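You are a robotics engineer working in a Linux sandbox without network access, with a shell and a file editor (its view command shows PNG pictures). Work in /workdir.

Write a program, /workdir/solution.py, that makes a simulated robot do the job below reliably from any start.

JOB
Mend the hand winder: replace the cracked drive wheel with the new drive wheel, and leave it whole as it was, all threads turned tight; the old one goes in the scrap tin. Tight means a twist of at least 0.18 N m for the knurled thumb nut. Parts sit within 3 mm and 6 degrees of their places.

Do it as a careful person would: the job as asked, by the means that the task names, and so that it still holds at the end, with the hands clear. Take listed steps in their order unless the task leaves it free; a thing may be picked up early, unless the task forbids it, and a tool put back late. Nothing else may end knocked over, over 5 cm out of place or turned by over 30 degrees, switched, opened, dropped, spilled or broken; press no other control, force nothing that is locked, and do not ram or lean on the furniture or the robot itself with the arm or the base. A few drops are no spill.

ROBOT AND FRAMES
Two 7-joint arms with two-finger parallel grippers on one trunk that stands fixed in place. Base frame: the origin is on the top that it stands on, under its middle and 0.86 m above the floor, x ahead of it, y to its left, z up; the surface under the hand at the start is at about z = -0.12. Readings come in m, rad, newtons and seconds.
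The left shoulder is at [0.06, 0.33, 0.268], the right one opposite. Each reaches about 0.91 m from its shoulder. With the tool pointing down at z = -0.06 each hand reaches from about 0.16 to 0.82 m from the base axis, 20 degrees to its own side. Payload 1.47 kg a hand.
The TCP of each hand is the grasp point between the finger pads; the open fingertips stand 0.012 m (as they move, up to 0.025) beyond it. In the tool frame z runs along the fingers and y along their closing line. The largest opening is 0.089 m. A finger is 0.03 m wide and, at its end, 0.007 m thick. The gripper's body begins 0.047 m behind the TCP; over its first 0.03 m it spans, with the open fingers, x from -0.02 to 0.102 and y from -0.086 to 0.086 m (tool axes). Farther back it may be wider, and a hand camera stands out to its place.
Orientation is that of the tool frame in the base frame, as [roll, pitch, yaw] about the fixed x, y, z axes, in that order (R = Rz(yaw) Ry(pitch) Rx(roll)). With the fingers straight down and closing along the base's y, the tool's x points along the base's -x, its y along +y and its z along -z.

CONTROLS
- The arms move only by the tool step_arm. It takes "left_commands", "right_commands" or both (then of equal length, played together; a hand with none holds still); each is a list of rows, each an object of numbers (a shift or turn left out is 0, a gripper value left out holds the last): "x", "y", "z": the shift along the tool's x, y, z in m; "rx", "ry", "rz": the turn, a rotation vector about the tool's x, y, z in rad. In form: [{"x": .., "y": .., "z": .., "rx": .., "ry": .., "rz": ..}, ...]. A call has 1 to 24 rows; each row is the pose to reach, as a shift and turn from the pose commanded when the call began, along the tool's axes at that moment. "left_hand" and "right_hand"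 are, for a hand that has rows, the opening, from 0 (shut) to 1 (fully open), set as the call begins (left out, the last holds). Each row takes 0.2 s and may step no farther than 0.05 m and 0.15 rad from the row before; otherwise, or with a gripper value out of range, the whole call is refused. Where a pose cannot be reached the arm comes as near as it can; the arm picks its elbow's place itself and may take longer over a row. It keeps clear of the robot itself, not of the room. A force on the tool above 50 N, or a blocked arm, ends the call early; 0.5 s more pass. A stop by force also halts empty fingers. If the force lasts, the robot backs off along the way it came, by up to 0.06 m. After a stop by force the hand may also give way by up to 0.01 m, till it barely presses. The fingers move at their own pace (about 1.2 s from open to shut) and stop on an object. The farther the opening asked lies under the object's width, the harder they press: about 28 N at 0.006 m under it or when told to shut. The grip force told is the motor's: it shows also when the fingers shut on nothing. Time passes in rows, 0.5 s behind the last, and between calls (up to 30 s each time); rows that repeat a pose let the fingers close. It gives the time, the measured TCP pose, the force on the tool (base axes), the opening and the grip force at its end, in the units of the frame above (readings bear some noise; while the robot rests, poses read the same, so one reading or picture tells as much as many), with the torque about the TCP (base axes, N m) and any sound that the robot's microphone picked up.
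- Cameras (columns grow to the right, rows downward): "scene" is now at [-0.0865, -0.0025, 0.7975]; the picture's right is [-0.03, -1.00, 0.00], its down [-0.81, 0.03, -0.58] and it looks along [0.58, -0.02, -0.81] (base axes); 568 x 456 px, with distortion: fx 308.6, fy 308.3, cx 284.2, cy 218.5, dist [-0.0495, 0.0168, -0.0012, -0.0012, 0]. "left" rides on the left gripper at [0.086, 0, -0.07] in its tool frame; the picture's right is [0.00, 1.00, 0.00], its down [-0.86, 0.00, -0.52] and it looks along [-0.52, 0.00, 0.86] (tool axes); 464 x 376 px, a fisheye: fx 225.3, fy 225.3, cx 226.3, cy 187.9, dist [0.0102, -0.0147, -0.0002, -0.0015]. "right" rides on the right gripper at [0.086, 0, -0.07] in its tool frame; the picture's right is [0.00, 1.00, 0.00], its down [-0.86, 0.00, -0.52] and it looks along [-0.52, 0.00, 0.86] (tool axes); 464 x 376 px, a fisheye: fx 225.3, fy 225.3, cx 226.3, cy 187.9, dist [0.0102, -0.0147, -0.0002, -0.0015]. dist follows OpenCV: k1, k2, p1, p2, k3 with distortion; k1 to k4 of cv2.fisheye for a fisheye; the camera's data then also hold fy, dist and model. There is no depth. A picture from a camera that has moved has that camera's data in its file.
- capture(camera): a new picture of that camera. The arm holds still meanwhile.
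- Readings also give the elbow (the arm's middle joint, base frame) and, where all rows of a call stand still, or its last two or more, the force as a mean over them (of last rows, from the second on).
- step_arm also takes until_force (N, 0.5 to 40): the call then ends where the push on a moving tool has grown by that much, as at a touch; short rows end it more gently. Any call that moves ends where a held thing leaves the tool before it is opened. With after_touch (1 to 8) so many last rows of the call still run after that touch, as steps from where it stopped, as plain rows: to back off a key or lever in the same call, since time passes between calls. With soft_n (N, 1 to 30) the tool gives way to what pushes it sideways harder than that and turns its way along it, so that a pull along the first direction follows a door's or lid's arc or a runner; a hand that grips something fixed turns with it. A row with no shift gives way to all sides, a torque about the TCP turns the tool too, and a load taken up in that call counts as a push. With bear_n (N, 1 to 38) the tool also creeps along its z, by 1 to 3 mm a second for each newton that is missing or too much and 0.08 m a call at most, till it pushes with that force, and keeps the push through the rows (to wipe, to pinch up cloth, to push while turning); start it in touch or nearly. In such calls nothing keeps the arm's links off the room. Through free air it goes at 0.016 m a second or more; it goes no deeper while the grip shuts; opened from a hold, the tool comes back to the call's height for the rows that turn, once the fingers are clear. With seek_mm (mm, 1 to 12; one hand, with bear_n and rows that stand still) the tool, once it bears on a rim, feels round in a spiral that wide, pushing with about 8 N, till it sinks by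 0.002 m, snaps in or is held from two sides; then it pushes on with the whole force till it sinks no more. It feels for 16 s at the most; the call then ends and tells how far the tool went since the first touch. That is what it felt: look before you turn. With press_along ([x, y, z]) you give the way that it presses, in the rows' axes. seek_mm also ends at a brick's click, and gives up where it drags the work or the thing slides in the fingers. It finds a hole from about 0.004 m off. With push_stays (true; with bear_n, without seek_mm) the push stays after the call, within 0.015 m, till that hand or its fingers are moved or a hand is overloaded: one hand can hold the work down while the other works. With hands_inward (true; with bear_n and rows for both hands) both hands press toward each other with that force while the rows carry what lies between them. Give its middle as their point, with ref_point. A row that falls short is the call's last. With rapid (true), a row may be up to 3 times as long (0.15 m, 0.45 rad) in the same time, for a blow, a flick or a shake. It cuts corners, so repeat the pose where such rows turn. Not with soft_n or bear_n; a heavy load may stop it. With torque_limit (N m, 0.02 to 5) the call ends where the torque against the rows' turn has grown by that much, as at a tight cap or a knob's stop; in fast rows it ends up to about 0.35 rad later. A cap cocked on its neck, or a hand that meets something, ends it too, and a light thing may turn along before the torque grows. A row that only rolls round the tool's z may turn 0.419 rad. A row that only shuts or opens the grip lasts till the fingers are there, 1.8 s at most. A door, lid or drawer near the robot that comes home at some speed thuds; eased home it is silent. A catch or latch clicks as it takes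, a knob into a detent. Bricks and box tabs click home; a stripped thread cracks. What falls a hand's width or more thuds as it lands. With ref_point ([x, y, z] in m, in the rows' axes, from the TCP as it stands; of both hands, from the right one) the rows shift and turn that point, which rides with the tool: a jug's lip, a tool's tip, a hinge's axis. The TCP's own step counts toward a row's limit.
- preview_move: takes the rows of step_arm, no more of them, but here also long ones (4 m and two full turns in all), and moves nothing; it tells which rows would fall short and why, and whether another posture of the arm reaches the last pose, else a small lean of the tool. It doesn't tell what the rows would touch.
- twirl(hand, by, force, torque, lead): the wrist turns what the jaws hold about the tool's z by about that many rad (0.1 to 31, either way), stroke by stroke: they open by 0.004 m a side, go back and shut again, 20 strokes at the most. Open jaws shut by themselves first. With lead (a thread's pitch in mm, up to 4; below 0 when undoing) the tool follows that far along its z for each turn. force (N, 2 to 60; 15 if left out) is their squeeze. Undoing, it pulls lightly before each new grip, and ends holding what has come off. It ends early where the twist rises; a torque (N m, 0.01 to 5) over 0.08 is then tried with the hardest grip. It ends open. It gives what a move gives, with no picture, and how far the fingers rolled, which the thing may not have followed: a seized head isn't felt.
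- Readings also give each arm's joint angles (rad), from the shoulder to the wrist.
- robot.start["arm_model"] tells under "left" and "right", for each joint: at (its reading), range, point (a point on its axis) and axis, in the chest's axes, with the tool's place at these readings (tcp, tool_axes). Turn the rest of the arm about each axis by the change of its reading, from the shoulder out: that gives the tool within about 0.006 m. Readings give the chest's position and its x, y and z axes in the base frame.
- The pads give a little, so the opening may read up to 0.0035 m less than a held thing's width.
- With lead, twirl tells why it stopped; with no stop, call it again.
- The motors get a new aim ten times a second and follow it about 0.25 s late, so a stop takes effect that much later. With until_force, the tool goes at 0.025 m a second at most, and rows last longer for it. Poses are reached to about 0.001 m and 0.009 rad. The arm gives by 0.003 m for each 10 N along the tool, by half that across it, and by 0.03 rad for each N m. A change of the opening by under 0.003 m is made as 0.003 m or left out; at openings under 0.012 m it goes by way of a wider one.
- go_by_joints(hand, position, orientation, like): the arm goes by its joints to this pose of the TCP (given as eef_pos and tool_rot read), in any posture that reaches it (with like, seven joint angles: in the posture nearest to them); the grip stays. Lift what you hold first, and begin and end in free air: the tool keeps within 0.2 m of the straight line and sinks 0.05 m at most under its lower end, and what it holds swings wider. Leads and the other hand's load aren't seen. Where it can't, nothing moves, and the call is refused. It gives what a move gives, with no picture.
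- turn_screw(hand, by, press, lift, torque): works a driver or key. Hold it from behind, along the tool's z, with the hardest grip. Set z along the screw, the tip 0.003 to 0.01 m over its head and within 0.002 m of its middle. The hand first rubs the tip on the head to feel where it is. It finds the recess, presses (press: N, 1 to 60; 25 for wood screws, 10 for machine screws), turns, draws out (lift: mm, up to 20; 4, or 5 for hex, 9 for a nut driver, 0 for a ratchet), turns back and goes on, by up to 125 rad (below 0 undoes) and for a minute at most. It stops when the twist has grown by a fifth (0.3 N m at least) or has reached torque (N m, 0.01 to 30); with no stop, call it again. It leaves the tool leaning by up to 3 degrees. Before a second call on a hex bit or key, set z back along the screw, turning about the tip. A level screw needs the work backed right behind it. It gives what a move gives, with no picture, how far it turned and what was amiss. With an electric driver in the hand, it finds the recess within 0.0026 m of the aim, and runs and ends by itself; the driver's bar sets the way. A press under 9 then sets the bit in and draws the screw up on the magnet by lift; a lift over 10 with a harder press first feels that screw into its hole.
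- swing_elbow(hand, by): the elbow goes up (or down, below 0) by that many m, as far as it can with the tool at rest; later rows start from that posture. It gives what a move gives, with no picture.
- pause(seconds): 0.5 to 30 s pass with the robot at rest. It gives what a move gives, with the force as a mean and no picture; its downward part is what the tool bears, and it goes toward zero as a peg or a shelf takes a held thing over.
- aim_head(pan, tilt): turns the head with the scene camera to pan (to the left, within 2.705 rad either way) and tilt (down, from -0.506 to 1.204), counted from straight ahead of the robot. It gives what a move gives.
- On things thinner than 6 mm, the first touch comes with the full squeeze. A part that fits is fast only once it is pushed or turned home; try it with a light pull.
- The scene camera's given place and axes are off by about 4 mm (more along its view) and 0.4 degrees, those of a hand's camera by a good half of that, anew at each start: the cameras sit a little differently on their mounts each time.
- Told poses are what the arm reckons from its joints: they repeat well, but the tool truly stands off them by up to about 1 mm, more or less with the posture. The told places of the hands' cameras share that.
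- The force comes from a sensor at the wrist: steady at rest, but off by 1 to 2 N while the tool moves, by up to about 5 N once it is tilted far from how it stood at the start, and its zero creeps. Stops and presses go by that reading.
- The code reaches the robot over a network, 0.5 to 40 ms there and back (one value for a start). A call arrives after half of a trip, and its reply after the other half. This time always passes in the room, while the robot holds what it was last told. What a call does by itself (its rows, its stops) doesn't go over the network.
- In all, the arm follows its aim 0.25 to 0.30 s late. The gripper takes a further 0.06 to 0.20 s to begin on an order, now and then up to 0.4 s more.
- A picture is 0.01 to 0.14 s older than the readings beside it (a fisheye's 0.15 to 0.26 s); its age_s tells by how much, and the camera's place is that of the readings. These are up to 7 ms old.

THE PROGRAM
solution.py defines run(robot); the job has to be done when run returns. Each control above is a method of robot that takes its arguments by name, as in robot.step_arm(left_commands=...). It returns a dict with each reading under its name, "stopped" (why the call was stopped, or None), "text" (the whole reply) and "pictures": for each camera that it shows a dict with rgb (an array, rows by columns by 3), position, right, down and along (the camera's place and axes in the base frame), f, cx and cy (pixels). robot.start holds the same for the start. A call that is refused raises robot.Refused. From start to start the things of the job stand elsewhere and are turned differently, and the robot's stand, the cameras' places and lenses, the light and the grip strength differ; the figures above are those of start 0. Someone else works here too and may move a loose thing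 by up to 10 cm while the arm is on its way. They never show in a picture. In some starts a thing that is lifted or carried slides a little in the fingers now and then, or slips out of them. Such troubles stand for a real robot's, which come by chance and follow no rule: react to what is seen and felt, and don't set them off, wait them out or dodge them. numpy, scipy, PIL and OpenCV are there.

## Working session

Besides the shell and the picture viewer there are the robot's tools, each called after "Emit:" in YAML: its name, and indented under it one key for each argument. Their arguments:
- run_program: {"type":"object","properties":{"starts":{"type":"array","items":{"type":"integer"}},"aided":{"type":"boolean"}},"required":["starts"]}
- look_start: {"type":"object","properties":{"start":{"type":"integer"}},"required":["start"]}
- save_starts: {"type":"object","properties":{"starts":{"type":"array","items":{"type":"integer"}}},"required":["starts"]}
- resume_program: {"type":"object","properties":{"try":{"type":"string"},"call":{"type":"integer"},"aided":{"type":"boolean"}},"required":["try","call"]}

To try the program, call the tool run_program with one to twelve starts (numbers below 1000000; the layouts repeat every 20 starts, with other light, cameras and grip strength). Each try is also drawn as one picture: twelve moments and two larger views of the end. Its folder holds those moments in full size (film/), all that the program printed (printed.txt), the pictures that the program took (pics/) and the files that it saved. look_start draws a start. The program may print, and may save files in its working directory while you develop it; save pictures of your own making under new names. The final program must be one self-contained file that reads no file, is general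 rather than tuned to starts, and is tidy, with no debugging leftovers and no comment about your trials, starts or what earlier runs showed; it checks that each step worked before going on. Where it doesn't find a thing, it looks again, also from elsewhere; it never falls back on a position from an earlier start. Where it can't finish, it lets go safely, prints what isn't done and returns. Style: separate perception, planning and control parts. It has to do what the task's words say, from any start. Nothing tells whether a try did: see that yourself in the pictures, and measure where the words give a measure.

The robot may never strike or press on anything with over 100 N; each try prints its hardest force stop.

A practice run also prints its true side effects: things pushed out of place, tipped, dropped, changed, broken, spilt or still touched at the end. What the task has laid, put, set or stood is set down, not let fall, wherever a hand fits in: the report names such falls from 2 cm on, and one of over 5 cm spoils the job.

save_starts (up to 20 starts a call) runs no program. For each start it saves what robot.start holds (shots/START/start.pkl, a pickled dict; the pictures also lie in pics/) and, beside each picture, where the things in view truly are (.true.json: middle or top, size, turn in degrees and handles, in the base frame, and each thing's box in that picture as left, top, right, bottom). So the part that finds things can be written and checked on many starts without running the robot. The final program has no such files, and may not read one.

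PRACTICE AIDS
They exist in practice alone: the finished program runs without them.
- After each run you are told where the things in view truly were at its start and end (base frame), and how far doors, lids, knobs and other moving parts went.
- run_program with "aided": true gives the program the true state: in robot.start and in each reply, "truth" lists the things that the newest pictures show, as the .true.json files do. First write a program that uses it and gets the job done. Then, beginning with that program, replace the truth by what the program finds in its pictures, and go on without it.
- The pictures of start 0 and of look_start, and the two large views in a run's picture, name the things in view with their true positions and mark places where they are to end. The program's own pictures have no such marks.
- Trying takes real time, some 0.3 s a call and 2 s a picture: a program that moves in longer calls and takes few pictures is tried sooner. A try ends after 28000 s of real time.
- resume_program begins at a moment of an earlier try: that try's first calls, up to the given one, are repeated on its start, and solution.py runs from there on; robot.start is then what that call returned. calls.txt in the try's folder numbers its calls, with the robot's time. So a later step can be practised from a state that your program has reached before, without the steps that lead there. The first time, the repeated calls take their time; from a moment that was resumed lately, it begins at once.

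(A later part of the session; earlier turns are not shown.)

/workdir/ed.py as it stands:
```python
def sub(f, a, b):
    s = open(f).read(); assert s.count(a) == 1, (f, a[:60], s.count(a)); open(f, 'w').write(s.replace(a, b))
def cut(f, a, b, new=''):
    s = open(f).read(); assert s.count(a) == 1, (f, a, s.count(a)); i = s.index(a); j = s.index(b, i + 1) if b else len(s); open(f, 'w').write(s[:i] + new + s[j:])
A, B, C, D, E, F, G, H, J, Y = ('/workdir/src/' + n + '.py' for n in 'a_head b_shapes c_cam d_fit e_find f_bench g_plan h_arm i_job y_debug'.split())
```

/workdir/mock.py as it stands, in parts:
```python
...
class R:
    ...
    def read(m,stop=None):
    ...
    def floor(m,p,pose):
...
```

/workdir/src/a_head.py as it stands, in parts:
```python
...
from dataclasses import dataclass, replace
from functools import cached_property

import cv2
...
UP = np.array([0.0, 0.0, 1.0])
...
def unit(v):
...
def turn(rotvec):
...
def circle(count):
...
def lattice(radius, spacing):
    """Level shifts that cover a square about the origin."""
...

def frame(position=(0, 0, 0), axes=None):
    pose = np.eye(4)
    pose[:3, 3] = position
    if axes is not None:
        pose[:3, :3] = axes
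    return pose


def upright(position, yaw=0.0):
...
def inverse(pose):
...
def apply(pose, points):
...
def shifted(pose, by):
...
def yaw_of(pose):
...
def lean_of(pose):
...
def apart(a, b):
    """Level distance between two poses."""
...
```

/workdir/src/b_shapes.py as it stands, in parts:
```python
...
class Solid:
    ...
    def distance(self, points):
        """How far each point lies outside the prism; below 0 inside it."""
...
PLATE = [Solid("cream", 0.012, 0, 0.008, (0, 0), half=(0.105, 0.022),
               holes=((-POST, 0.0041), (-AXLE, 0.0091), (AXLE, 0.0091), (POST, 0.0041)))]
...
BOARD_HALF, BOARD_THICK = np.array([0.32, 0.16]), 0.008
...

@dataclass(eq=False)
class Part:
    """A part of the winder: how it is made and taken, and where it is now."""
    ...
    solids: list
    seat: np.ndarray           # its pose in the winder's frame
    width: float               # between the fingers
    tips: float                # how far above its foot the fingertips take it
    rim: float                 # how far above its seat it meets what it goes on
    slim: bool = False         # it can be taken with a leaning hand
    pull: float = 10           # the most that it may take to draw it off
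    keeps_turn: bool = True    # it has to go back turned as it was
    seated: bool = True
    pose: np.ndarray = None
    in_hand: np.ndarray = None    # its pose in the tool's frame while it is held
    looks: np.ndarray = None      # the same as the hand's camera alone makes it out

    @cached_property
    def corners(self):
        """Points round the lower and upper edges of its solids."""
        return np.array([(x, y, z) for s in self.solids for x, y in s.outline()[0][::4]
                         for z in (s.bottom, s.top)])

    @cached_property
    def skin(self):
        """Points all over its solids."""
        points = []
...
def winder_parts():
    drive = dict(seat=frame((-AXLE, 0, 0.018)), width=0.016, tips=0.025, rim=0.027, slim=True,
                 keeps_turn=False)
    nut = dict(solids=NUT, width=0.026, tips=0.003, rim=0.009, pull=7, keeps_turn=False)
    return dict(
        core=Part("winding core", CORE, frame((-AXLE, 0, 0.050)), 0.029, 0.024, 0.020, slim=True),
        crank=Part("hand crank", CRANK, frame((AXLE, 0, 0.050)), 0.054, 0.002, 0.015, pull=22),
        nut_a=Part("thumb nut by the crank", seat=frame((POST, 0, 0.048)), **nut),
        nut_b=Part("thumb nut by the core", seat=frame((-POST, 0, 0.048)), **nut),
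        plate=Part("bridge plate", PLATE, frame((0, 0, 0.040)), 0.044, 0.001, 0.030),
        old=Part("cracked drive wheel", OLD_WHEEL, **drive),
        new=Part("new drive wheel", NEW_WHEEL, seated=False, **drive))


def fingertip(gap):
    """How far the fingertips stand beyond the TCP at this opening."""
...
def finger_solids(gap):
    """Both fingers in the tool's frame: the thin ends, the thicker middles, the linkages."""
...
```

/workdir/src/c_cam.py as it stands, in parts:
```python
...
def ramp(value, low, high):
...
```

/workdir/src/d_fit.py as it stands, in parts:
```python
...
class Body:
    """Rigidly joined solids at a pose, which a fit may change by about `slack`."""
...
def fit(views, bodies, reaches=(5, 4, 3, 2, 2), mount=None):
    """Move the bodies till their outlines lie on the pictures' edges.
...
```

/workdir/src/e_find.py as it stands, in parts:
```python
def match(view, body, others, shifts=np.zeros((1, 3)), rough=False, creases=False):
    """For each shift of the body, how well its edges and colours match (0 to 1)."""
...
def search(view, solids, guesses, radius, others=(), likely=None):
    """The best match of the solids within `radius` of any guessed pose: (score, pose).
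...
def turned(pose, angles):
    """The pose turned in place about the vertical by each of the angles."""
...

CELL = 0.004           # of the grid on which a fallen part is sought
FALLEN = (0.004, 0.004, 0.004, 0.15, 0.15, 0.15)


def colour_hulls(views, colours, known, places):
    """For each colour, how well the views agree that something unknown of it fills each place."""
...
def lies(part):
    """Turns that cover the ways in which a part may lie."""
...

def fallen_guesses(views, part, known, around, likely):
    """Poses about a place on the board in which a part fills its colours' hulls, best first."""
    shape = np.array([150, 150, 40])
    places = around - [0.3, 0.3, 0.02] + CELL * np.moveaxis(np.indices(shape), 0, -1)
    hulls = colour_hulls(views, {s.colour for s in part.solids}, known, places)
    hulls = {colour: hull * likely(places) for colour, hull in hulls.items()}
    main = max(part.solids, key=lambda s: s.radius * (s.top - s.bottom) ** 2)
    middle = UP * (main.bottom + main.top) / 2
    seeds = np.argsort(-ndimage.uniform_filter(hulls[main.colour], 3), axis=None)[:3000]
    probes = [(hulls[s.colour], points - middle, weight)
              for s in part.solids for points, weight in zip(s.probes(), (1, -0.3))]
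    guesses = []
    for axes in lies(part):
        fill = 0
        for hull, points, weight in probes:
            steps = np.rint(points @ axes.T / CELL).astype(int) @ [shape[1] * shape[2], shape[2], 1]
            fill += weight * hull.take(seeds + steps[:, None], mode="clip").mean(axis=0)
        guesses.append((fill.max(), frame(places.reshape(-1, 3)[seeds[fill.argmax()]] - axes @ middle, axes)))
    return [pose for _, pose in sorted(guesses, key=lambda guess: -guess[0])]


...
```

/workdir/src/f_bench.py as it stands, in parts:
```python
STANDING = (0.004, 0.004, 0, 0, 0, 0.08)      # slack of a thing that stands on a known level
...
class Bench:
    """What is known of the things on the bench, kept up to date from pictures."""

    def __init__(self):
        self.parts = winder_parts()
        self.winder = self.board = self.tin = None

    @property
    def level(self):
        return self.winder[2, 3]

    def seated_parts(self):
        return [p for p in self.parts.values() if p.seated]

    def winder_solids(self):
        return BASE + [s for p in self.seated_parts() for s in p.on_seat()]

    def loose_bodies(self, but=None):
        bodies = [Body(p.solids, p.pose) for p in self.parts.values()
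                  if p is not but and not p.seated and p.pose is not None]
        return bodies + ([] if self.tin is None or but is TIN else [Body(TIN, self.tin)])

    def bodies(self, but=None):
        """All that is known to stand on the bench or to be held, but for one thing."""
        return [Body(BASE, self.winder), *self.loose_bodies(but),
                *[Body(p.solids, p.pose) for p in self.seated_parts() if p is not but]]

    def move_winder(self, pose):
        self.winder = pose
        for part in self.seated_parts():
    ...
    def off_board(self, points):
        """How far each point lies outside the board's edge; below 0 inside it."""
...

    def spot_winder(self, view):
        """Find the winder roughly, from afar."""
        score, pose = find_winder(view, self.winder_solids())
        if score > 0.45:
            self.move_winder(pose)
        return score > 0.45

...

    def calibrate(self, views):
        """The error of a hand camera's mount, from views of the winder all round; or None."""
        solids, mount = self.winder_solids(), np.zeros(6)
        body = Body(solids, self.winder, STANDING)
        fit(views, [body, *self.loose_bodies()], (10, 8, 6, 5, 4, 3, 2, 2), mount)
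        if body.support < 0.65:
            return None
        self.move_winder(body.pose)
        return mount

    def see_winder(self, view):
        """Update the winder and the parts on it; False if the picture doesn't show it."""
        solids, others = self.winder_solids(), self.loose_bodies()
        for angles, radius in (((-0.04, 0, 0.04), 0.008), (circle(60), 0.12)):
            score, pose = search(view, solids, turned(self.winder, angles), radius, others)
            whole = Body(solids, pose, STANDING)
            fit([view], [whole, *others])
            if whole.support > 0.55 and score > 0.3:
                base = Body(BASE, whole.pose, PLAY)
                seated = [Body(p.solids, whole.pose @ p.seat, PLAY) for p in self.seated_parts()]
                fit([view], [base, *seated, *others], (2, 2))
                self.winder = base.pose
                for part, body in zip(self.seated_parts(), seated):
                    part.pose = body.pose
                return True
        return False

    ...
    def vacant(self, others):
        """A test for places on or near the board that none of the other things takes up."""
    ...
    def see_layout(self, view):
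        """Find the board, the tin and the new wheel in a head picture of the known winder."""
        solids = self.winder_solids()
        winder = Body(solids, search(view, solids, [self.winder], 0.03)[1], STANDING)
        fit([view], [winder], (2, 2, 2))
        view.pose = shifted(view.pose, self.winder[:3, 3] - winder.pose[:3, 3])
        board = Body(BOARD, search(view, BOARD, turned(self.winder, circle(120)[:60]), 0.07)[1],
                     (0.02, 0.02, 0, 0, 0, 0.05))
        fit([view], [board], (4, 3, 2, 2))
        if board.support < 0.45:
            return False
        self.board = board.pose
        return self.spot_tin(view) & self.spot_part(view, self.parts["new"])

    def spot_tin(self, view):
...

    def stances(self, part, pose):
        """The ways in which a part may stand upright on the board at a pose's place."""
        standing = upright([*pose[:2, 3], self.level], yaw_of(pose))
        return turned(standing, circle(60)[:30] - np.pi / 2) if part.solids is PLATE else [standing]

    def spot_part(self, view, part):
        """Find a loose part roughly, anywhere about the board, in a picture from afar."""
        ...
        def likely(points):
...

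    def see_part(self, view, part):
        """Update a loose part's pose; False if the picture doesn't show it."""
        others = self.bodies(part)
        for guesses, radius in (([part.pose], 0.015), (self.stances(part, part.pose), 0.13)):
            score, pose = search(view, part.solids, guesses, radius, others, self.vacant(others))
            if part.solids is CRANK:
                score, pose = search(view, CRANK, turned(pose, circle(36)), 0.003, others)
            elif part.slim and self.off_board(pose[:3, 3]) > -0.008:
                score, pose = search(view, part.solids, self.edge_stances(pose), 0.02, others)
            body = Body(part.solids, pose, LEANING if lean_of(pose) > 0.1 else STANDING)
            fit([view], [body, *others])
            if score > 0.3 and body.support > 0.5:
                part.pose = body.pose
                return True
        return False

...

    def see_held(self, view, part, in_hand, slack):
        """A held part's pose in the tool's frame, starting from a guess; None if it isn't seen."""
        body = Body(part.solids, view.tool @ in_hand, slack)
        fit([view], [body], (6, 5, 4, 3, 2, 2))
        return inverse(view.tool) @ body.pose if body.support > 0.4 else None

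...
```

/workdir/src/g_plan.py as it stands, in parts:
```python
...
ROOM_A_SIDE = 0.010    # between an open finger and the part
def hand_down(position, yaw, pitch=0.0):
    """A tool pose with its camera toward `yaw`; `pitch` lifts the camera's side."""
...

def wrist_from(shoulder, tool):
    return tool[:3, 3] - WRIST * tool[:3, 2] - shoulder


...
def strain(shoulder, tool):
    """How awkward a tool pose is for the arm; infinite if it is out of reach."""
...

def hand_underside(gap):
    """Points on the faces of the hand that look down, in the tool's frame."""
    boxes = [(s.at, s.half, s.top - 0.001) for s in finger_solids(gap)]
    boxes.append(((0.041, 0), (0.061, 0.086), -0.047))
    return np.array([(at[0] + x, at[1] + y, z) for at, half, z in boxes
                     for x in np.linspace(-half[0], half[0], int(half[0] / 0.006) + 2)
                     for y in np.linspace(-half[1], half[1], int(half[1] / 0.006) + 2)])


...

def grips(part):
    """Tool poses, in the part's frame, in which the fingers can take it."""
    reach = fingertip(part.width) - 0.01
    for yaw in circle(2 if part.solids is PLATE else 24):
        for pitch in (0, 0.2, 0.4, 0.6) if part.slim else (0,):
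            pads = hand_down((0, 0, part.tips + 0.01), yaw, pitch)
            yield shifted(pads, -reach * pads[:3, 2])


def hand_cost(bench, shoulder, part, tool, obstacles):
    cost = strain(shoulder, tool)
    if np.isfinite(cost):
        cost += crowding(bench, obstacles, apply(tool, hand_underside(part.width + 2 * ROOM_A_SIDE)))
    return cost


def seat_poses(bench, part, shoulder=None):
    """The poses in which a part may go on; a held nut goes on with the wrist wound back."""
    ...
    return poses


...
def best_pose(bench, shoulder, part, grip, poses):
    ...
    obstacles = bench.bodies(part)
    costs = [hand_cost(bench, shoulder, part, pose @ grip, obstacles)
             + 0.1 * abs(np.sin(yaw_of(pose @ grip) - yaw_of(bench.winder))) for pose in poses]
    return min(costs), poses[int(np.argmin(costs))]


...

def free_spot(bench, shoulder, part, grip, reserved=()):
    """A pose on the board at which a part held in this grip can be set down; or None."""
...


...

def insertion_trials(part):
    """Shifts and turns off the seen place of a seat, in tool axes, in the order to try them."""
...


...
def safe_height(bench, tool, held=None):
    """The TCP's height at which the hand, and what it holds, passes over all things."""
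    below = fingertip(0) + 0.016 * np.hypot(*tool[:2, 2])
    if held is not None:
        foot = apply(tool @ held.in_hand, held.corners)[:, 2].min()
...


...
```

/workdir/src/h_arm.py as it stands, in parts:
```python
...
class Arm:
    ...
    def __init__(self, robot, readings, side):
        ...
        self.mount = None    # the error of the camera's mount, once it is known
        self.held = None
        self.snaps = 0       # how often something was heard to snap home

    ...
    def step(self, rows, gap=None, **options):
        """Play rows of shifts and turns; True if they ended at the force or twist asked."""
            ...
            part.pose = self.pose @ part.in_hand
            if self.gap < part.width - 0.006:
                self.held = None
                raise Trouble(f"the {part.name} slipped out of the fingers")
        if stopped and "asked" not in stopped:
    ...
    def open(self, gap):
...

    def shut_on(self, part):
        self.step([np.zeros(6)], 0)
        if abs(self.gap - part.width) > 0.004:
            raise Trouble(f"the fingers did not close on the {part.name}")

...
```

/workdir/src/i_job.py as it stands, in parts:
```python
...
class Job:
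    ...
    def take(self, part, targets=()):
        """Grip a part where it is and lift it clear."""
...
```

```bash
cd /workdir; python show.py 017_start0 206 210; python show.py 017_start9 215 218; cat > /tmp/e1.py <<'EOF'
from ed import *
sub(A,'''from functools import cached_property
''','''from enum import Enum
from functools import cache, cached_property
from itertools import product
''')
# ---- shapes
sub(B,'''@dataclass(eq=False)
class Part:''','''class State(Enum):
    SEATED = "sits on the winder"
    LOOSE = "stands by itself or is held"
    FALLEN = "lies in a way in which it cannot be used"
    LOST = "is not in sight"
    SCRAPPED = "is in the tin"


@dataclass(eq=False)
class Part:''')
sub(B,'    seated: bool = True\n','    state: State = State.SEATED\n')
sub(B,'NEW_WHEEL, seated=False,','NEW_WHEEL, state=State.LOST,')
sub(B,'''    @cached_property
    def corners(self):''','''    @property
    def seated(self):
        return self.state is State.SEATED

    @cached_property
    def trunk(self):
        """Its main solid, by which it is held."""
        return max(self.solids, key=lambda s: s.radius * (s.top - s.bottom) ** 2)

    @property
    def middle(self):
        return UP * (self.trunk.bottom + self.trunk.top) / 2

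    @cached_property
    def corners(self):''')
# ---- finding
cut(E,'def fallen_guesses',None,'''def fallen_guesses(views, part, known, likely):
    """Poses below the views in which a part fills the hulls of its colours, best first."""
    shape = np.array([126, 126, 40])
    corner = views[0].tool[:3, 3] - [0.25, 0.25, LOOKING + 0.02]
    places = corner + CELL * np.moveaxis(np.indices(shape), 0, -1)
    hulls = {colour: hull * likely(places) for colour, hull in
             colour_hulls(views, {s.colour for s in part.solids}, known, places).items()}
    seeds = np.argsort(-ndimage.uniform_filter(hulls[part.trunk.colour], 3), axis=None)[:3000]
    probes = [(hulls[s.colour], points - part.middle, weight)
              for s in part.solids for points, weight in zip(s.probes(), (1, -0.3))]
    guesses = []
    for axes in lies(part):
        fill = 0
        for hull, points, weight in probes:
            steps = np.rint(points @ axes.T / CELL).astype(int) @ [shape[1] * shape[2], shape[2], 1]
            fill += weight * hull.take(seeds + steps[:, None], mode="clip").mean(axis=0)
        middle = places.reshape(-1, 3)[seeds[fill.argmax()]]
        guesses.append((fill.max(), frame(middle - axes @ part.middle, axes)))
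    return best_first(guesses)


def hunt(views, part, known, floor, likely):
    """A part that may lie in any way, from views all round: (score, pose).

    `floor` gives the height of the board or the table under points.
    """
    def resting(pose):
        points = apply(pose, part.skin)
        gap = min(np.min(points[:, 2] - floor(points)), *(body.distance(points).min() for body in known))
        return 1 - 0.3 * ramp(abs(gap), 0.001, 0.005)

    def placed(pose):
        shifts = np.vstack([lattice(0.006, 0.003) + z * UP for z in np.linspace(-0.01, 0.01, 5)])
        scores = sum(match(view, Body(part.solids, pose), known, shifts, True, True) for view in views)
        pose = shifted(pose, shifts[scores.argmax()])
        return scores.max() * resting(pose) ** 0.5, pose

    def fitted(pose):
        body = Body(part.solids, pose, (0.004, 0.004, 0.004, 0.15, 0.15, 0.15))
        fit(views, [body, *known], (8, 6, 4, 3, 2, 2))
        score = np.mean([match(view, body, known, creases=True) for view in views])
        return score * resting(body.pose), body.pose

    poses = best_first(map(placed, fallen_guesses(views, part, known, likely)[:200]))
    poses = best_first(map(fitted, poses[:10]))
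    return max(map(fitted, poses[:3]), key=lambda found: found[0])


''')
sub(E,'''CELL = 0.004           # of the grid on which a fallen part is sought
FALLEN = (0.004, 0.004, 0.004, 0.15, 0.15, 0.15)
''','''LOOKING = 0.15         # how high over the board the hand looks round
CELL = 0.004           # of the grid on which a fallen part is sought
''')
sub(A,'def frame(','''def best_first(scored):
    """The things of (score, thing) pairs, by falling score."""
    return [thing for _, thing in sorted(scored, key=lambda pair: -pair[0])]


def frame(''')
# ---- bench
sub(F,'''    def seated_parts(self):
        return [p for p in self.parts.values() if p.seated]
''','''    def parts_in(self, *states):
        return [p for p in self.parts.values() if p.state in states]
''')
s=open(F).read().replace('self.seated_parts()','self.parts_in(State.SEATED)'); open(F,'w').write(s)
sub(F,'''        bodies = [Body(p.solids, p.pose) for p in self.parts.values()
                  if p is not but and not p.seated and p.pose is not None]
''','''        bodies = [Body(p.solids, p.pose) for p in self.parts_in(State.LOOSE, State.FALLEN, State.SCRAPPED)
                  if p is not but]
''')
sub(F,'''    def spot_winder(self, view):''','''    def floor(self, points):
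        return self.level - BOARD_THICK * (self.off_board(points) > 0)

    def near_board(self, points):
        """How likely each place is for a part; the leaflet beside the board shows parts too."""
        return 1 - 0.5 * ramp(self.off_board(points), 0.025, 0.05)

    def spot_winder(self, view):''')
cut(F,'    def calibrate','    def see_winder','''    def fit_winder(self, views, mount=None):
        """Update the winder, and maybe the error of the camera's mount, from views all round."""
        body = Body(self.winder_solids(), self.winder, STANDING)
        fit(views, [body, *self.loose_bodies()], (10, 8, 6, 5, 4, 3, 2, 2), mount)
        if body.support > 0.65:
            self.move_winder(body.pose)
        return body.support > 0.65

''')
sub(F,'''        return self.spot_tin(view) & self.spot_part(view, self.parts["new"])
''','''        if not self.spot_tin(view):
            return False
        self.spot_wheel(view, self.parts["new"])
        return True
''')
cut(F,'    def stances(','    def see_part','''    def spot_wheel(self, view, wheel):
        """Find the new wheel roughly, anywhere about the board, in a picture from afar."""
        others = self.bodies(wheel)
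        score, pose = search(view, wheel.solids, [self.board], 0.42, others,
                             lambda points: self.vacant(others)(points) * self.near_board(points))
        if score > 0.35:
            wheel.pose, wheel.state = pose, State.LOOSE

    def standing(self, pose):
        return upright([*pose[:2, 3], self.level], yaw_of(pose))

''')
sub(F,'''        for guesses, radius in (([part.pose], 0.015), (self.stances(part, part.pose), 0.13)):
''','''        angles = circle(60)[:30] - np.pi / 2 if part.solids is PLATE else [0]
        for guesses, radius in (([part.pose], 0.015), (turned(self.standing(part.pose), angles), 0.13)):
''')
sub(F,'''    def see_held(self''','''    def see_round(self, views, held):
        """Check the things below views from all round, and hunt in them for lost parts."""
        self.fit_winder(views)
        lost = self.parts_in(State.LOST)
        for part in self.parts_in(State.LOOSE, State.FALLEN):
            if part is not held and apart(part.pose, views[0].tool) < 0.2:
                body, others = Body(part.solids, part.pose), self.bodies(part)
                if np.mean([match(view, body, others, lattice(0.002, 0.001)) for view in views], 0).max() < 0.5:
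                    part.state = State.LOST
                    lost.append(part)
        for part in lost:
            score, pose = hunt(views, part, self.bodies(part), self.floor, self.near_board)
            if score > 0.5:
                self.note_found(part, pose)

    def note_found(self, part, pose):
        if part.solids is PLATE:    # it looks the same from both sides and from both ends
            pose = pose @ np.diag([1, 1, 1, 1] if pose[2, 2] > 0 else [1, -1, -1, 1])
            pose = shifted(pose, pose[:3, 2] * -PLATE[0].top * 0)
        seat, points = self.winder @ part.seat, apply(pose, part.skin)
        room = min(body.beside(points).min() for body in self.bodies(part))
        part.pose, part.state = pose, State.FALLEN
        if lean_of(pose) < 0.2:
            if apart(pose, seat) < 0.003 and pose[2, 3] < seat[2, 3] + 0.0075:
                part.pose, part.state = seat, State.SEATED
            elif pose[2, 3] < self.level + 0.003 and room > 0.015 and self.off_board(points).max() < 0:
                part.pose, part.state = self.standing(pose), State.LOOSE

    def see_held(self''')
sub(F,'''            pose = pose @ np.diag([1, 1, 1, 1] if pose[2, 2] > 0 else [1, -1, -1, 1])
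            pose = shifted(pose, pose[:3, 2] * -PLATE[0].top * 0)
''','''            flips = [frame(part.middle, axes) @ frame(-part.middle)
                     for axes in map(np.diag, ([1, 1, 1], [1, -1, -1], [-1, 1, -1], [-1, -1, 1]))]
            pose = max((pose @ flip for flip in flips), key=lambda p: p[2, 2] + p[:3, 0] @ part.pose[:3, 0])
''')
# ---- planning
cut(G,'def hand_underside','def grips(part)','''@cache
def hand_points(gap):
    """Points all over the fingers, the hand's body and the wrist, in the tool's frame."""
    boxes = [(s.at, s.half, s.bottom, s.top, 0.006 if s.half[1] < 0.01 else 0.012) for s in finger_solids(gap)]
    boxes += [((0.041, 0), (0.061, 0.086), -0.1, -0.047, 0.014), ((0, 0), (0.05, 0.05), -0.29, -0.1, 0.025)]
    points = []
    for at, half, back, front, spacing in boxes:
        spans = [(at[0] - half[0], at[0] + half[0]), (at[1] - half[1], at[1] + half[1]), (back, front)]
        points += product(*(np.linspace(a, b, int((b - a) / spacing) + 2) for a, b in spans))
    return np.array(points)


def crowding(bench, obstacles, tool, gap):
    """How near the hand comes to things, or to what may stand beyond the board."""
    points = hand_points(gap)
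    hand, nearest = apply(tool, points), 1.0
    for body in obstacles:
        local = apply(inverse(body.pose), hand[hand[:, 2] < body.top + 0.005])
        for solid in body.solids:
            beside, above = np.maximum(solid.beside(local), 0), np.maximum(local[:, 2] - solid.top, 0)
            nearest = np.hypot(beside, 4 * above).min(initial=nearest)
    if nearest < 0.003:
        return np.inf
    leeway = 0.5 * (hand[:, 2] - bench.level) * (points[:, 2] <= -0.1)
    return 5 * ramp(nearest, 0.015, 0) ** 2 + 15 * max(np.max(bench.off_board(hand) - leeway), 0)


''')
cut(G,'def hand_cost','def seat_poses','''def hand_cost(bench, shoulder, obstacles, tool, gap):
    cost = strain(shoulder, tool)
    return cost + crowding(bench, obstacles, tool, gap) if np.isfinite(cost) else cost


''')
sub(G,'hand_cost(bench, shoulder, part, pose @ grip, obstacles)\n             +','hand_cost(bench, shoulder, obstacles, pose @ grip, opening(part.width))\n             +')
sub(G,'def wrist_from(','''def plumb(tool):
    return hand_down(tool[:3, 3], yaw_of(tool))


def opening(width):
    return width + 2 * ROOM_A_SIDE


def wrist_from(''')
cut(G,'def free_spot','def insertion_trials','''def free_spot(bench, shoulder, part, grip, stances, reserved=(), side=np.zeros(3)):
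    """A pose on the board for a part held in this grip, in one of the stances; or None.

    With a `side`, it lies that way from the winder.
    """
    obstacles = bench.bodies(part) + list(reserved)
    places = apply(bench.board, lattice(BOARD_HALF[0], 0.02))
    places = places[(bench.off_board(places) < -0.03) & ((places - bench.winder[:3, 3]) @ side >= 0)]
    places[:, 2] = bench.level
    options = []
    for k, stance in enumerate(stances):
        points = apply(stance, part.corners[::2]) + places[:, None]
        room = np.min([body.beside(points) for body in obstacles], axis=(0, 2))
        inside = -bench.off_board(points).max(axis=1)
        for place, a, b in zip(places, room, inside):
            if a > 0.02 and b > 0.012:
                pose = shifted(stance, place)
                cost = (4 * ramp(a, 0.055, 0.02) ** 2 + ramp(b, 0.04, 0.012) + 0.2 * (k > 0)
                        + 2 * apart(pose, bench.winder))
                options.append((cost + strain(shoulder, pose @ grip), cost, pose))
    best = np.inf, None
    for least, cost, pose in sorted(options, key=lambda option: option[0]):
        if least < best[0]:
            cost += hand_cost(bench, shoulder, obstacles, pose @ grip, opening(part.width))
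            best = (cost, pose) if cost < best[0] else best
    return best[1]


def parking_spot(bench, shoulder, part):
    """A free spot for a held part that leaves room for the long plate, while that is still on."""
    stances = turned(upright((0, 0, 0), yaw_of(bench.winder)), circle(4))
    plate, reserved = bench.parts["plate"], []
    if plate.seated and not bench.parts["new"].seated:
        grip = min(grips(plate), key=lambda grip: strain(shoulder, plate.pose @ grip))
        reserved = [free_spot(bench, shoulder, plate, grip, stances)]
    return free_spot(bench, shoulder, part, inverse(part.in_hand), stances,
                     [Body(PLATE, pose) for pose in reserved if pose is not None])


def righting_pitches(grip):
    """The hand's pitches, each with its cost, by how nearly they stand up a part held so."""
    pitches = np.linspace(-0.42, 1.2, 28)
    leans = np.arccos(np.clip(np.sin(pitches) * grip[2, 0] - np.cos(pitches) * grip[2, 2], -1, 1))
    return sorted(zip(6 * leans ** 2 + 4.5 * np.maximum(pitches - 0.6, 0) ** 2 + 0.1 * np.abs(pitches), pitches))


def righting_spot(bench, shoulder, part):
    """Where to let go of a part that is held askew: the hand leans over its end of the board."""
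    grip = inverse(part.in_hand)
    own_end = bench.board[:3, 0] * np.sign(bench.board[1, 0] * shoulder[1])
    for _, pitch in righting_pitches(grip):
        stance = hand_down((0, 0, 0), np.arctan2(-own_end[1], -own_end[0]), pitch) @ part.in_hand
        stance = shifted(stance, -apply(stance, part.corners)[:, 2].min() * UP)
        spot = free_spot(bench, shoulder, part, grip, [stance], side=own_end * (pitch > 0.5))
        if spot is not None:
            return spot
    return None


def pinches(part):
    """Where the fingers can pinch a part, in its frame: (middle, closing line, width)."""
    if part.solids is PLATE:
        return [(part.middle + [x, 0, 0], [0, way, 0], part.width)
                for x in np.linspace(-0.06, 0.06, 7) for way in (-1, 1)]
    length = max(s.top for s in part.solids if s.at == (0, 0))
    return [*[(part.middle, [np.cos(a), np.sin(a), 0], part.width) for a in circle(24)],
            *[(UP * length / 2, UP * way, length) for way in (-1, 1)]]


def rescue_grips(part):
    """Ways of taking a part that lies anyhow: (cost, tool pose, width, opening)."""
    for middle, line, width in pinches(part):
        point, line = apply(part.pose, middle), part.pose[:3, :3] @ line
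        if abs(line[2]) > 0.72:
            continue
        down = unit(line[2] * line - UP)
        for pitch, aside, depth, room in product(np.linspace(-0.42, 0.42, 7), (0, -0.008, 0.008),
                                                 (0.011, 0.006, 0.002, -0.001), (0.008, 0.003)):
            axes = np.column_stack([np.cross(line, down), line, down]) @ turn([0, pitch, 0])
            tool = frame(point - axes @ [aside, 0, fingertip(width) - depth], axes)
            grip = inverse(part.pose) @ tool
            overlap = depth + abs(grip[2, 2]) * min(part.trunk.top - part.middle[2], 0.012)
            if overlap > 0.0035:
                cost = 2 * ramp(overlap, 0.009, 0.003) + 40 * abs(aside) + 20 * abs(middle[0]) - 150 * room
                yield cost + righting_pitches(grip)[0][0], tool, width, width + 2 * room


def best_rescue(bench, shoulder, part):
    """The best of the rescue grips for which the hand has room: (cost, (tool pose, width, opening))."""
    obstacles, itself = bench.bodies(part), Body(part.solids, part.pose)
    best = np.inf, None
    for cost, tool, width, gap in sorted(rescue_grips(part), key=lambda option: option[0]):
        if cost + strain(shoulder, tool) < best[0]:
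            hand = apply(tool, hand_points(width + 0.004))
            if np.all(hand[:, 2] > bench.floor(hand)) and itself.distance(hand).min() > 0:
                cost += hand_cost(bench, shoulder, obstacles, tool, gap)
                best = (cost, (tool, width, gap)) if cost < best[0] else best
    return best


''')
sub(G,"    below = fingertip(0) + 0.016 * np.hypot(*tool[:2, 2])\n","    below = -np.min(hand_points(0.04) @ tool[2, :3])\n")
# ---- arm
sub(H,'''        self.held = None
        self.snaps''','''        self.held = None     # the part that it carries
        self.pinch = 0.0     # the opening at which the fingers last closed on something
        self.snaps''')
sub(H,'''            if self.gap < part.width - 0.006:
                self.held = None
''','''            if self.gap < self.pinch / 2 or "left the tool" in (stopped or ""):
                self.held, part.state = None, State.LOST
''')
sub(H,'''    def shut_on(self, part):
        self.step([np.zeros(6)], 0)
        if abs(self.gap - part.width) > 0.004:
''','''    def shut_on(self, part, width=None):
        self.step([np.zeros(6)], 0)
        self.pinch = self.gap
        if abs(self.gap - (width or part.width)) > 0.004:
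''')
EOF
python /tmp/e1.py
```

```text
206 363.2 r 17 [0,.0002,-.033,0,0,-.0] {uf: 13} -> [.5666,-.1008,-.015] [3.136,0,1.57] q7 -1.087 F [0,-.2,-2.0] T [.03,0,-.01] gap .0439
207 364.1 r 1 [0,.0001,-.0092,0,0,-.0] -> [.5667,-.1004,-.0064] [3.136,0,1.57] q7 -1.089 F [.4,.1,-1.8] T [-.01,.05,.0] gap .0439
208 365.6 r 3 [-.1106,.0052,-.0006,0,-.0011,.1976] -> [.5714,-.2112,-.0049] [3.138,.002,1.366] q7 -1.134 F [.1,-.1,-.2] T [.02,.01,-.01] gap .0196 row 3: the held thing left the tool
## TEXT pped in row 3: the held thing left the tool
## TROUBLE the bridge plate slipped out of the fingers
209 capture scene ['go_over','move','step','_ti']
210 capture right ['go_over','move','step','_ti']
215 372.0 l 1 [.0001,0,-.0293,0,0,.0] -> [.3819,.0709,.1355] [3.14,-.002,-1.564] q7 -.916 F [.4,-.5,-1.1] T [.08,.07,-.01] gap .0159
216 373.2 l 3 [.1114,-.0172,.0003,-.0003,-.0002,.1509] -> [.4003,-.0407,.1346] [3.138,.002,-1.717] q7 -.78 F [.6,.2,-1.1] T [-.03,.08,.0] gap .0159
217 374.6 l 14 [-.0003,.0005,-.0008,.0014,.0076,-1.8294] -> [.3998,-.0405,.1349] [3.138,-.002,-1.094] q7 -.18 F [.3,-.1,-.6] T [.02,.06,.01] gap .0 row 5: the held thing left the tool
## TEXT opped in row 5: the held thing left the tool
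## TROUBLE the cracked drive wheel slipped out of the fingers
218 capture scene ['go_over','move','step','_ti']
```

```bash
cd /workdir && ls src && wc -l src/* && cat build.sh && cat src/a_head.py src/b_shapes.py
```

```text
a_head.py
b_shapes.py
c_cam.py
d_fit.py
dc.py
e_find.py
f_bench.py
g_plan.py
h_arm.py
i_job.py
y_debug.py
   96 src/a_head.py
  233 src/b_shapes.py
  116 src/c_cam.py
  120 src/d_fit.py
  126 src/dc.py
  154 src/e_find.py
  236 src/f_bench.py
  267 src/g_plan.py
  108 src/h_arm.py
  369 src/i_job.py
   89 src/y_debug.py
 1914 total
#!/bin/bash
cd /workdir
if [ "$1" = final ]; then cat src/[a-x]_*.py > solution.py; else cat src/[a-y]_*.py > solution.py; fi
python -m pyflakes solution.py 2>/dev/null | head; python -c "import ast;ast.parse(open('solution.py').read())"; wc -l solution.py
"""Mend the hand winder: swap its cracked drive wheel for the new one.

The winder comes apart in the reverse of its leaflet's order (core, crank, thumb nuts,
bridge plate, drive wheel) and goes together again in the leaflet's order.  The file has
five parts: shapes, perception, planning, control and the job itself.  Units are m, rad,
N and s; a pose is a 4 x 4 matrix in the base frame unless its name says otherwise.
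"""
from dataclasses import dataclass, replace
from enum import Enum
from functools import cache, cached_property
from itertools import product

import cv2
import numpy as np
from scipy import ndimage
from scipy.spatial.transform import Rotation

UP = np.array([0.0, 0.0, 1.0])


class Trouble(Exception):
    """A step did not work out."""


def wrap(angle):
    return (angle + np.pi) % (2 * np.pi) - np.pi


def unit(v):
    return v / np.maximum(np.linalg.norm(v, axis=-1, keepdims=True), 1e-12)


def turn(rotvec):
    return Rotation.from_rotvec(rotvec).as_matrix()


def rotvec(matrix):
    return Rotation.from_matrix(matrix).as_rotvec()


def circle(count):
    return np.arange(count) * 2 * np.pi / count


def lattice(radius, spacing):
    """Level shifts that cover a square about the origin."""
    steps = np.arange(-round(radius / spacing), round(radius / spacing) + 1) * spacing
    return np.array([(x, y, 0.0) for x in steps for y in steps])


def best_first(scored):
    """The things of (score, thing) pairs, by falling score."""
    return [thing for _, thing in sorted(scored, key=lambda pair: -pair[0])]


def frame(position=(0, 0, 0), axes=None):
    pose = np.eye(4)
    pose[:3, 3] = position
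    if axes is not None:
        pose[:3, :3] = axes
    return pose


def upright(position, yaw=0.0):
    return frame(position, turn(UP * yaw))


def inverse(pose):
    return frame(-pose[:3, :3].T @ pose[:3, 3], pose[:3, :3].T)


def apply(pose, points):
    return np.asarray(points) @ pose[:3, :3].T + pose[:3, 3]


def shifted(pose, by):
    return frame(pose[:3, 3] + by, pose[:3, :3])


def nudged(pose, step, axes):
    """The pose shifted by step[:3] and turned in place by step[3:], in another pose's axes."""
    shift, spin = step.reshape(2, 3) @ axes[:3, :3].T
    return frame(pose[:3, 3] + shift, turn(spin) @ pose[:3, :3])


def yaw_of(pose):
    return np.arctan2(pose[1, 0], pose[0, 0])


def lean_of(pose):
    return np.arccos(np.clip(pose[2, 2], -1, 1))


def apart(a, b):
    """Level distance between two poses."""
    return np.linalg.norm(a[:2, 3] - b[:2, 3])


# ======================================================================================
# Shapes
# ======================================================================================

@dataclass
class Solid:
    """An upright prism on a rounded rectangle; with no `half` sizes it is a cylinder."""
    colour: str
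    radius: float
    bottom: float
    top: float
    fillets: tuple = (0.0, 0.001)   # radii of its lower and upper edge
    at: tuple = (0.0, 0.0)
    half: tuple = None
    holes: tuple = ()               # (x, radius) of round holes on the prism's middle line
    taper: float = 0.0              # how much smaller the radius is at the top

    def outline(self):
        """Points round the prism and its holes, each with the normal of its wall."""
        straight = np.array(self.half) - self.radius if self.half else np.zeros(2)
        count = int(np.clip(self.radius / 0.0012, 4, 18)) * 4
        angles = (np.arange(count) + 0.5) * 2 * np.pi / count
        normals = [np.c_[np.cos(angles), np.sin(angles)]]
        points = [normals[0] * self.radius + np.sign(normals[0]) * straight]
        for k in (0, 1) if self.half else ():
            n = max(2, round(straight[1 - k] / 0.0015))
            for side in (-1, 1):
                wall, run = np.eye(2)[k] * side, np.eye(2)[1 - k] * straight[1 - k]
                points.append(wall * self.half[k] + np.outer(np.linspace(-1, 1, n), run))
                normals.append(np.tile(wall, (n, 1)))
        for x, radius in self.holes:
            points.append([x, 0] + normals[0] * radius)
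            normals.append(-normals[0])
        return np.vstack(points) + self.at, np.vstack(normals)

    def probes(self):
        """A few points just inside the prism, and a few a little outside it."""
        xy, wall = self.outline()
        some = np.linspace(0, len(xy) - 1, 20 if self.half else 7).astype(int)
        low, middle, high = np.linspace(self.bottom, self.top, 9)[[1, 4, 7]]
        return [np.array([(*point, z) for point in (xy + out * wall)[some] for z in levels])
                for out, levels in ((-0.002 - self.taper, (low, high)), (0.008, (middle,)))]

    def contour(self, eye, creases=False):
        """Where the prism's surface turns away from the eye: points and outward normals.

        With `creases` also the edges between an end and a wall that both face the eye.
        """
        xy, wall = self.outline()
        facing = np.sum(wall * (eye[:2] - xy), axis=1) > 0
        wall = np.c_[wall, np.zeros(len(wall))]
        points, normals = [], []
        for z, way, fillet, inset in ((self.bottom, -1, self.fillets[0], 0),
                                      (self.top, 1, self.fillets[1], self.taper)):
            end_facing = way * (eye[2] - z) > 0
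            on = (facing != end_facing) | (creases and end_facing)
            rim = np.c_[xy[on], np.full(on.sum(), z)] - inset * wall[on]
            between = wall[on] + way * UP
            out = unit(np.cross(np.cross(UP, wall[on]), rim - eye))
            out *= np.sign(np.sum(out * between, axis=1, keepdims=True))
            crease = (facing & end_facing)[on, None]
            points.append(rim + fillet * (np.where(crease, unit(between), out) - between))
            normals.append(out)
        to_eye = eye[:2] - self.at
        if not self.half and np.linalg.norm(to_eye) > 1.1 * self.radius:
            zs = np.arange(self.bottom + self.fillets[0], self.top - self.fillets[1], 0.0015)
            radii = np.interp(zs, [self.bottom, self.top], [self.radius, self.radius - self.taper])
            for side in (-1, 1):
                a = np.arctan2(*to_eye[::-1]) + side * np.arccos(self.radius / np.linalg.norm(to_eye))
                out = np.array([np.cos(a), np.sin(a), 0])
                points.append([*self.at, 0] + np.outer(radii, out) + np.outer(zs, UP))
                normals.append(np.tile(out, (len(zs), 1)))
        return np.vstack(points), np.vstack(normals)

    def hit(self, eye, rays):
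        """How far along each ray from the eye the prism begins; infinite on a miss."""
        eye = eye - [*self.at, 0]
        rays = np.where(np.abs(rays) < 1e-9, 1e-9, rays)

        def between(k, low, high):
            a, b = (low - eye[k]) / rays[:, k], (high - eye[k]) / rays[:, k]
            return np.minimum(a, b), np.maximum(a, b)

        spans = [between(2, self.bottom, self.top)]
        if self.half:
            spans += [between(k, -self.half[k], self.half[k]) for k in (0, 1)]
        else:
            level = np.sum(rays[:, :2] ** 2, axis=1)
            middle = -(rays[:, :2] @ eye[:2]) / level
            reach = middle ** 2 - (eye[:2] @ eye[:2] - self.radius ** 2) / level
            reach = np.sign(reach) * np.sqrt(np.abs(reach))
            spans.append((middle - reach, middle + reach))
        near, far = np.max([s[0] for s in spans], axis=0), np.min([s[1] for s in spans], axis=0)
        solid = (near < far) & (near > 0)
        for x, radius in self.holes:
            ends = [eye[:2] + rays[:, :2] * t[:, None] - [x, 0] for t in (near, far)]
            solid &= np.maximum(*(np.linalg.norm(e, axis=1) for e in ends)) > radius
        return np.where(solid, near, np.inf)

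    def beside(self, points):
        """How far each point lies outside the prism's footprint; below 0 inside it."""
        straight = np.array(self.half) - self.radius if self.half else 0
        outside = np.maximum(np.abs(points[..., :2] - self.at) - straight, 0)
        side = np.linalg.norm(outside, axis=-1) - self.radius
        for x, radius in self.holes:
            side = np.maximum(side, radius - np.linalg.norm(points[..., :2] - [x, 0], axis=-1))
        return side

    def distance(self, points):
        """How far each point lies outside the prism; below 0 inside it."""
        side, end = self.beside(points), np.maximum(points[..., 2] - self.top, self.bottom - points[..., 2])
        return np.hypot(np.maximum(side, 0), np.maximum(end, 0)) + np.minimum(np.maximum(side, end), 0)


AXLE, POST = 0.0288, 0.09     # from the winder's middle; its x points to the flywheel

BASE = [Solid("blue", 0.004, 0, 0.016, (0.005, 0.0038), half=(0.1075, 0.0499)),
        *[Solid("blue", 0.008, 0.016, 0.040, at=(x, 0)) for x in (-POST, POST)],
        *[Solid("grey", 0.003, 0.040, 0.057, at=(x, 0)) for x in (-POST, POST)],
        Solid("grey", 0.0108, 0.016, 0.018, (0, 0), (-AXLE, 0)),
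        Solid("grey", 0.004, 0.018, 0.045, (0, 0.002), (-AXLE, 0)),
        Solid("grey", 0.0379, 0.030, 0.032, (0.001, 0.001), (AXLE, 0)),
        Solid("grey", 0.0078, 0.032, 0.065, (0, 0.003), (AXLE, 0))]
SHAFT = [Solid("brass", 0.012, 0.014, 0.0145, (0, 0)), Solid("brass", 0.0081, 0.0145, 0.052, (0, 0.004))]
OLD_WHEEL = [Solid("dark", 0.019, 0, 0.014, (0.002, 0.002)), *SHAFT]
NEW_WHEEL = [Solid("red", 0.019, 0, 0.014, (0.002, 0.002)), *SHAFT]
PLATE = [Solid("cream", 0.012, 0, 0.008, (0, 0), half=(0.105, 0.022),
               holes=((-POST, 0.0041), (-AXLE, 0.0091), (AXLE, 0.0091), (POST, 0.0041)))]
NUT = [Solid("brass", 0.0132, 0.004, 0.016, (0.002, 0.002)), Solid("brass", 0.008, 0, 0.004, (0, 0))]
CRANK = [Solid("dark", 0.0269, 0, 0.014, (0.002, 0.0032)), Solid("dark", 0.012, 0.014, 0.020),
         Solid("brown", 0.0057, 0.014, 0.038, (0, 0.0026), (0.0207, 0))]
CORE = [Solid("brass", 0.0219, 0, 0.0037, (0.0005, 0.0005)),
        Solid("brass", 0.0152, 0.0037, 0.062, (0, 0.0028), taper=0.0026)]
TIN_RIM = [Solid("grey", 0.012, 0.026, 0.028, (0, 0), half=(0.054, 0.054))]    # by which it is known
TIN = [Solid("grey", 0.012, 0, 0.004, half=(0.054, 0.054)),
       *[Solid("grey", 0.001, 0, 0.028, at=(x, 0), half=(0.001, 0.05)) for x in (-0.053, 0.053)],
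       *[Solid("grey", 0.001, 0, 0.028, at=(0, y), half=(0.05, 0.001)) for y in (-0.053, 0.053)]]
BOARD_HALF, BOARD_THICK = np.array([0.32, 0.16]), 0.008
BOARD = [Solid("grey", 0.002, -0.0001, 0, (0, 0), half=(0.3125, 0.1525))]    # inside its red border


class State(Enum):
    SEATED = "sits on the winder"
    LOOSE = "stands by itself or is held"
    FALLEN = "lies in a way in which it cannot be used"
    LOST = "is not in sight"
    SCRAPPED = "is in the tin"


@dataclass(eq=False)
class Part:
    """A part of the winder: how it is made and taken, and where it is now."""
    name: str
    solids: list
    seat: np.ndarray           # its pose in the winder's frame
    width: float               # between the fingers
    tips: float                # how far above its foot the fingertips take it
    rim: float                 # how far above its seat it meets what it goes on
    slim: bool = False         # it can be taken with a leaning hand
    pull: float = 10           # the most that it may take to draw it off
    keeps_turn: bool = True    # it has to go back turned as it was
    state: State = State.SEATED
    pose: np.ndarray = None
    in_hand: np.ndarray = None    # its pose in the tool's frame while it is held
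    looks: np.ndarray = None      # the same as the hand's camera alone makes it out

    @property
    def seated(self):
        return self.state is State.SEATED

    @cached_property
    def trunk(self):
        """Its main solid, by which it is held."""
        return max(self.solids, key=lambda s: s.radius * (s.top - s.bottom) ** 2)

    @property
    def middle(self):
        return UP * (self.trunk.bottom + self.trunk.top) / 2

    @cached_property
    def corners(self):
        """Points round the lower and upper edges of its solids."""
        return np.array([(x, y, z) for s in self.solids for x, y in s.outline()[0][::4]
                         for z in (s.bottom, s.top)])

    @cached_property
    def skin(self):
        """Points all over its solids."""
        points = []
        for s in self.solids:
            levels = np.linspace(s.bottom, s.top, int((s.top - s.bottom) / 0.004) + 2)
            points += [(x, y, z) for x, y in s.outline()[0][::2] for z in levels]
            grid = lattice(max(s.half or [s.radius]), 0.005) + [*s.at, 0]
            points += [(x, y, z) for x, y, _ in grid[s.beside(grid) < 0] for z in (s.bottom, s.top)]
        return np.array(points)

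    def on_seat(self):
        """Its solids in the winder's frame."""
        x, y, z = self.seat[:3, 3]
        return [replace(s, bottom=s.bottom + z, top=s.top + z, at=(s.at[0] + x, s.at[1] + y))
                for s in self.solids]


def winder_parts():
    drive = dict(seat=frame((-AXLE, 0, 0.018)), width=0.016, tips=0.025, rim=0.027, slim=True,
                 keeps_turn=False)
    nut = dict(solids=NUT, width=0.026, tips=0.003, rim=0.009, pull=7, keeps_turn=False)
    return dict(
        core=Part("winding core", CORE, frame((-AXLE, 0, 0.050)), 0.029, 0.024, 0.020, slim=True),
        crank=Part("hand crank", CRANK, frame((AXLE, 0, 0.050)), 0.054, 0.002, 0.015, pull=22),
        nut_a=Part("thumb nut by the crank", seat=frame((POST, 0, 0.048)), **nut),
        nut_b=Part("thumb nut by the core", seat=frame((-POST, 0, 0.048)), **nut),
        plate=Part("bridge plate", PLATE, frame((0, 0, 0.040)), 0.044, 0.001, 0.030),
        old=Part("cracked drive wheel", OLD_WHEEL, **drive),
        new=Part("new drive wheel", NEW_WHEEL, state=State.LOST, **drive))


def fingertip(gap):
    """How far the fingertips stand beyond the TCP at this opening."""
    return np.interp(gap, [0, 0.026, 0.044, 0.054, 0.07, 0.089],
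                     [0.0243, 0.0248, 0.0234, 0.022, 0.0185, 0.012])


def finger_solids(gap):
    """Both fingers in the tool's frame: the thin ends, the thicker middles, the linkages."""
    tip = fingertip(gap)
    return [Solid("dark", 0.001, back, front, at=(0, side * (gap + thick - 0.002) / 2),
                  half=(0.016, thick / 2))
            for side in (-1, 1)
            for thick, back, front in ((0.010, tip - 0.02, tip + 0.001),
                                       (0.017, tip - 0.04, tip - 0.016), (0.05, -0.07, tip - 0.038))]
```

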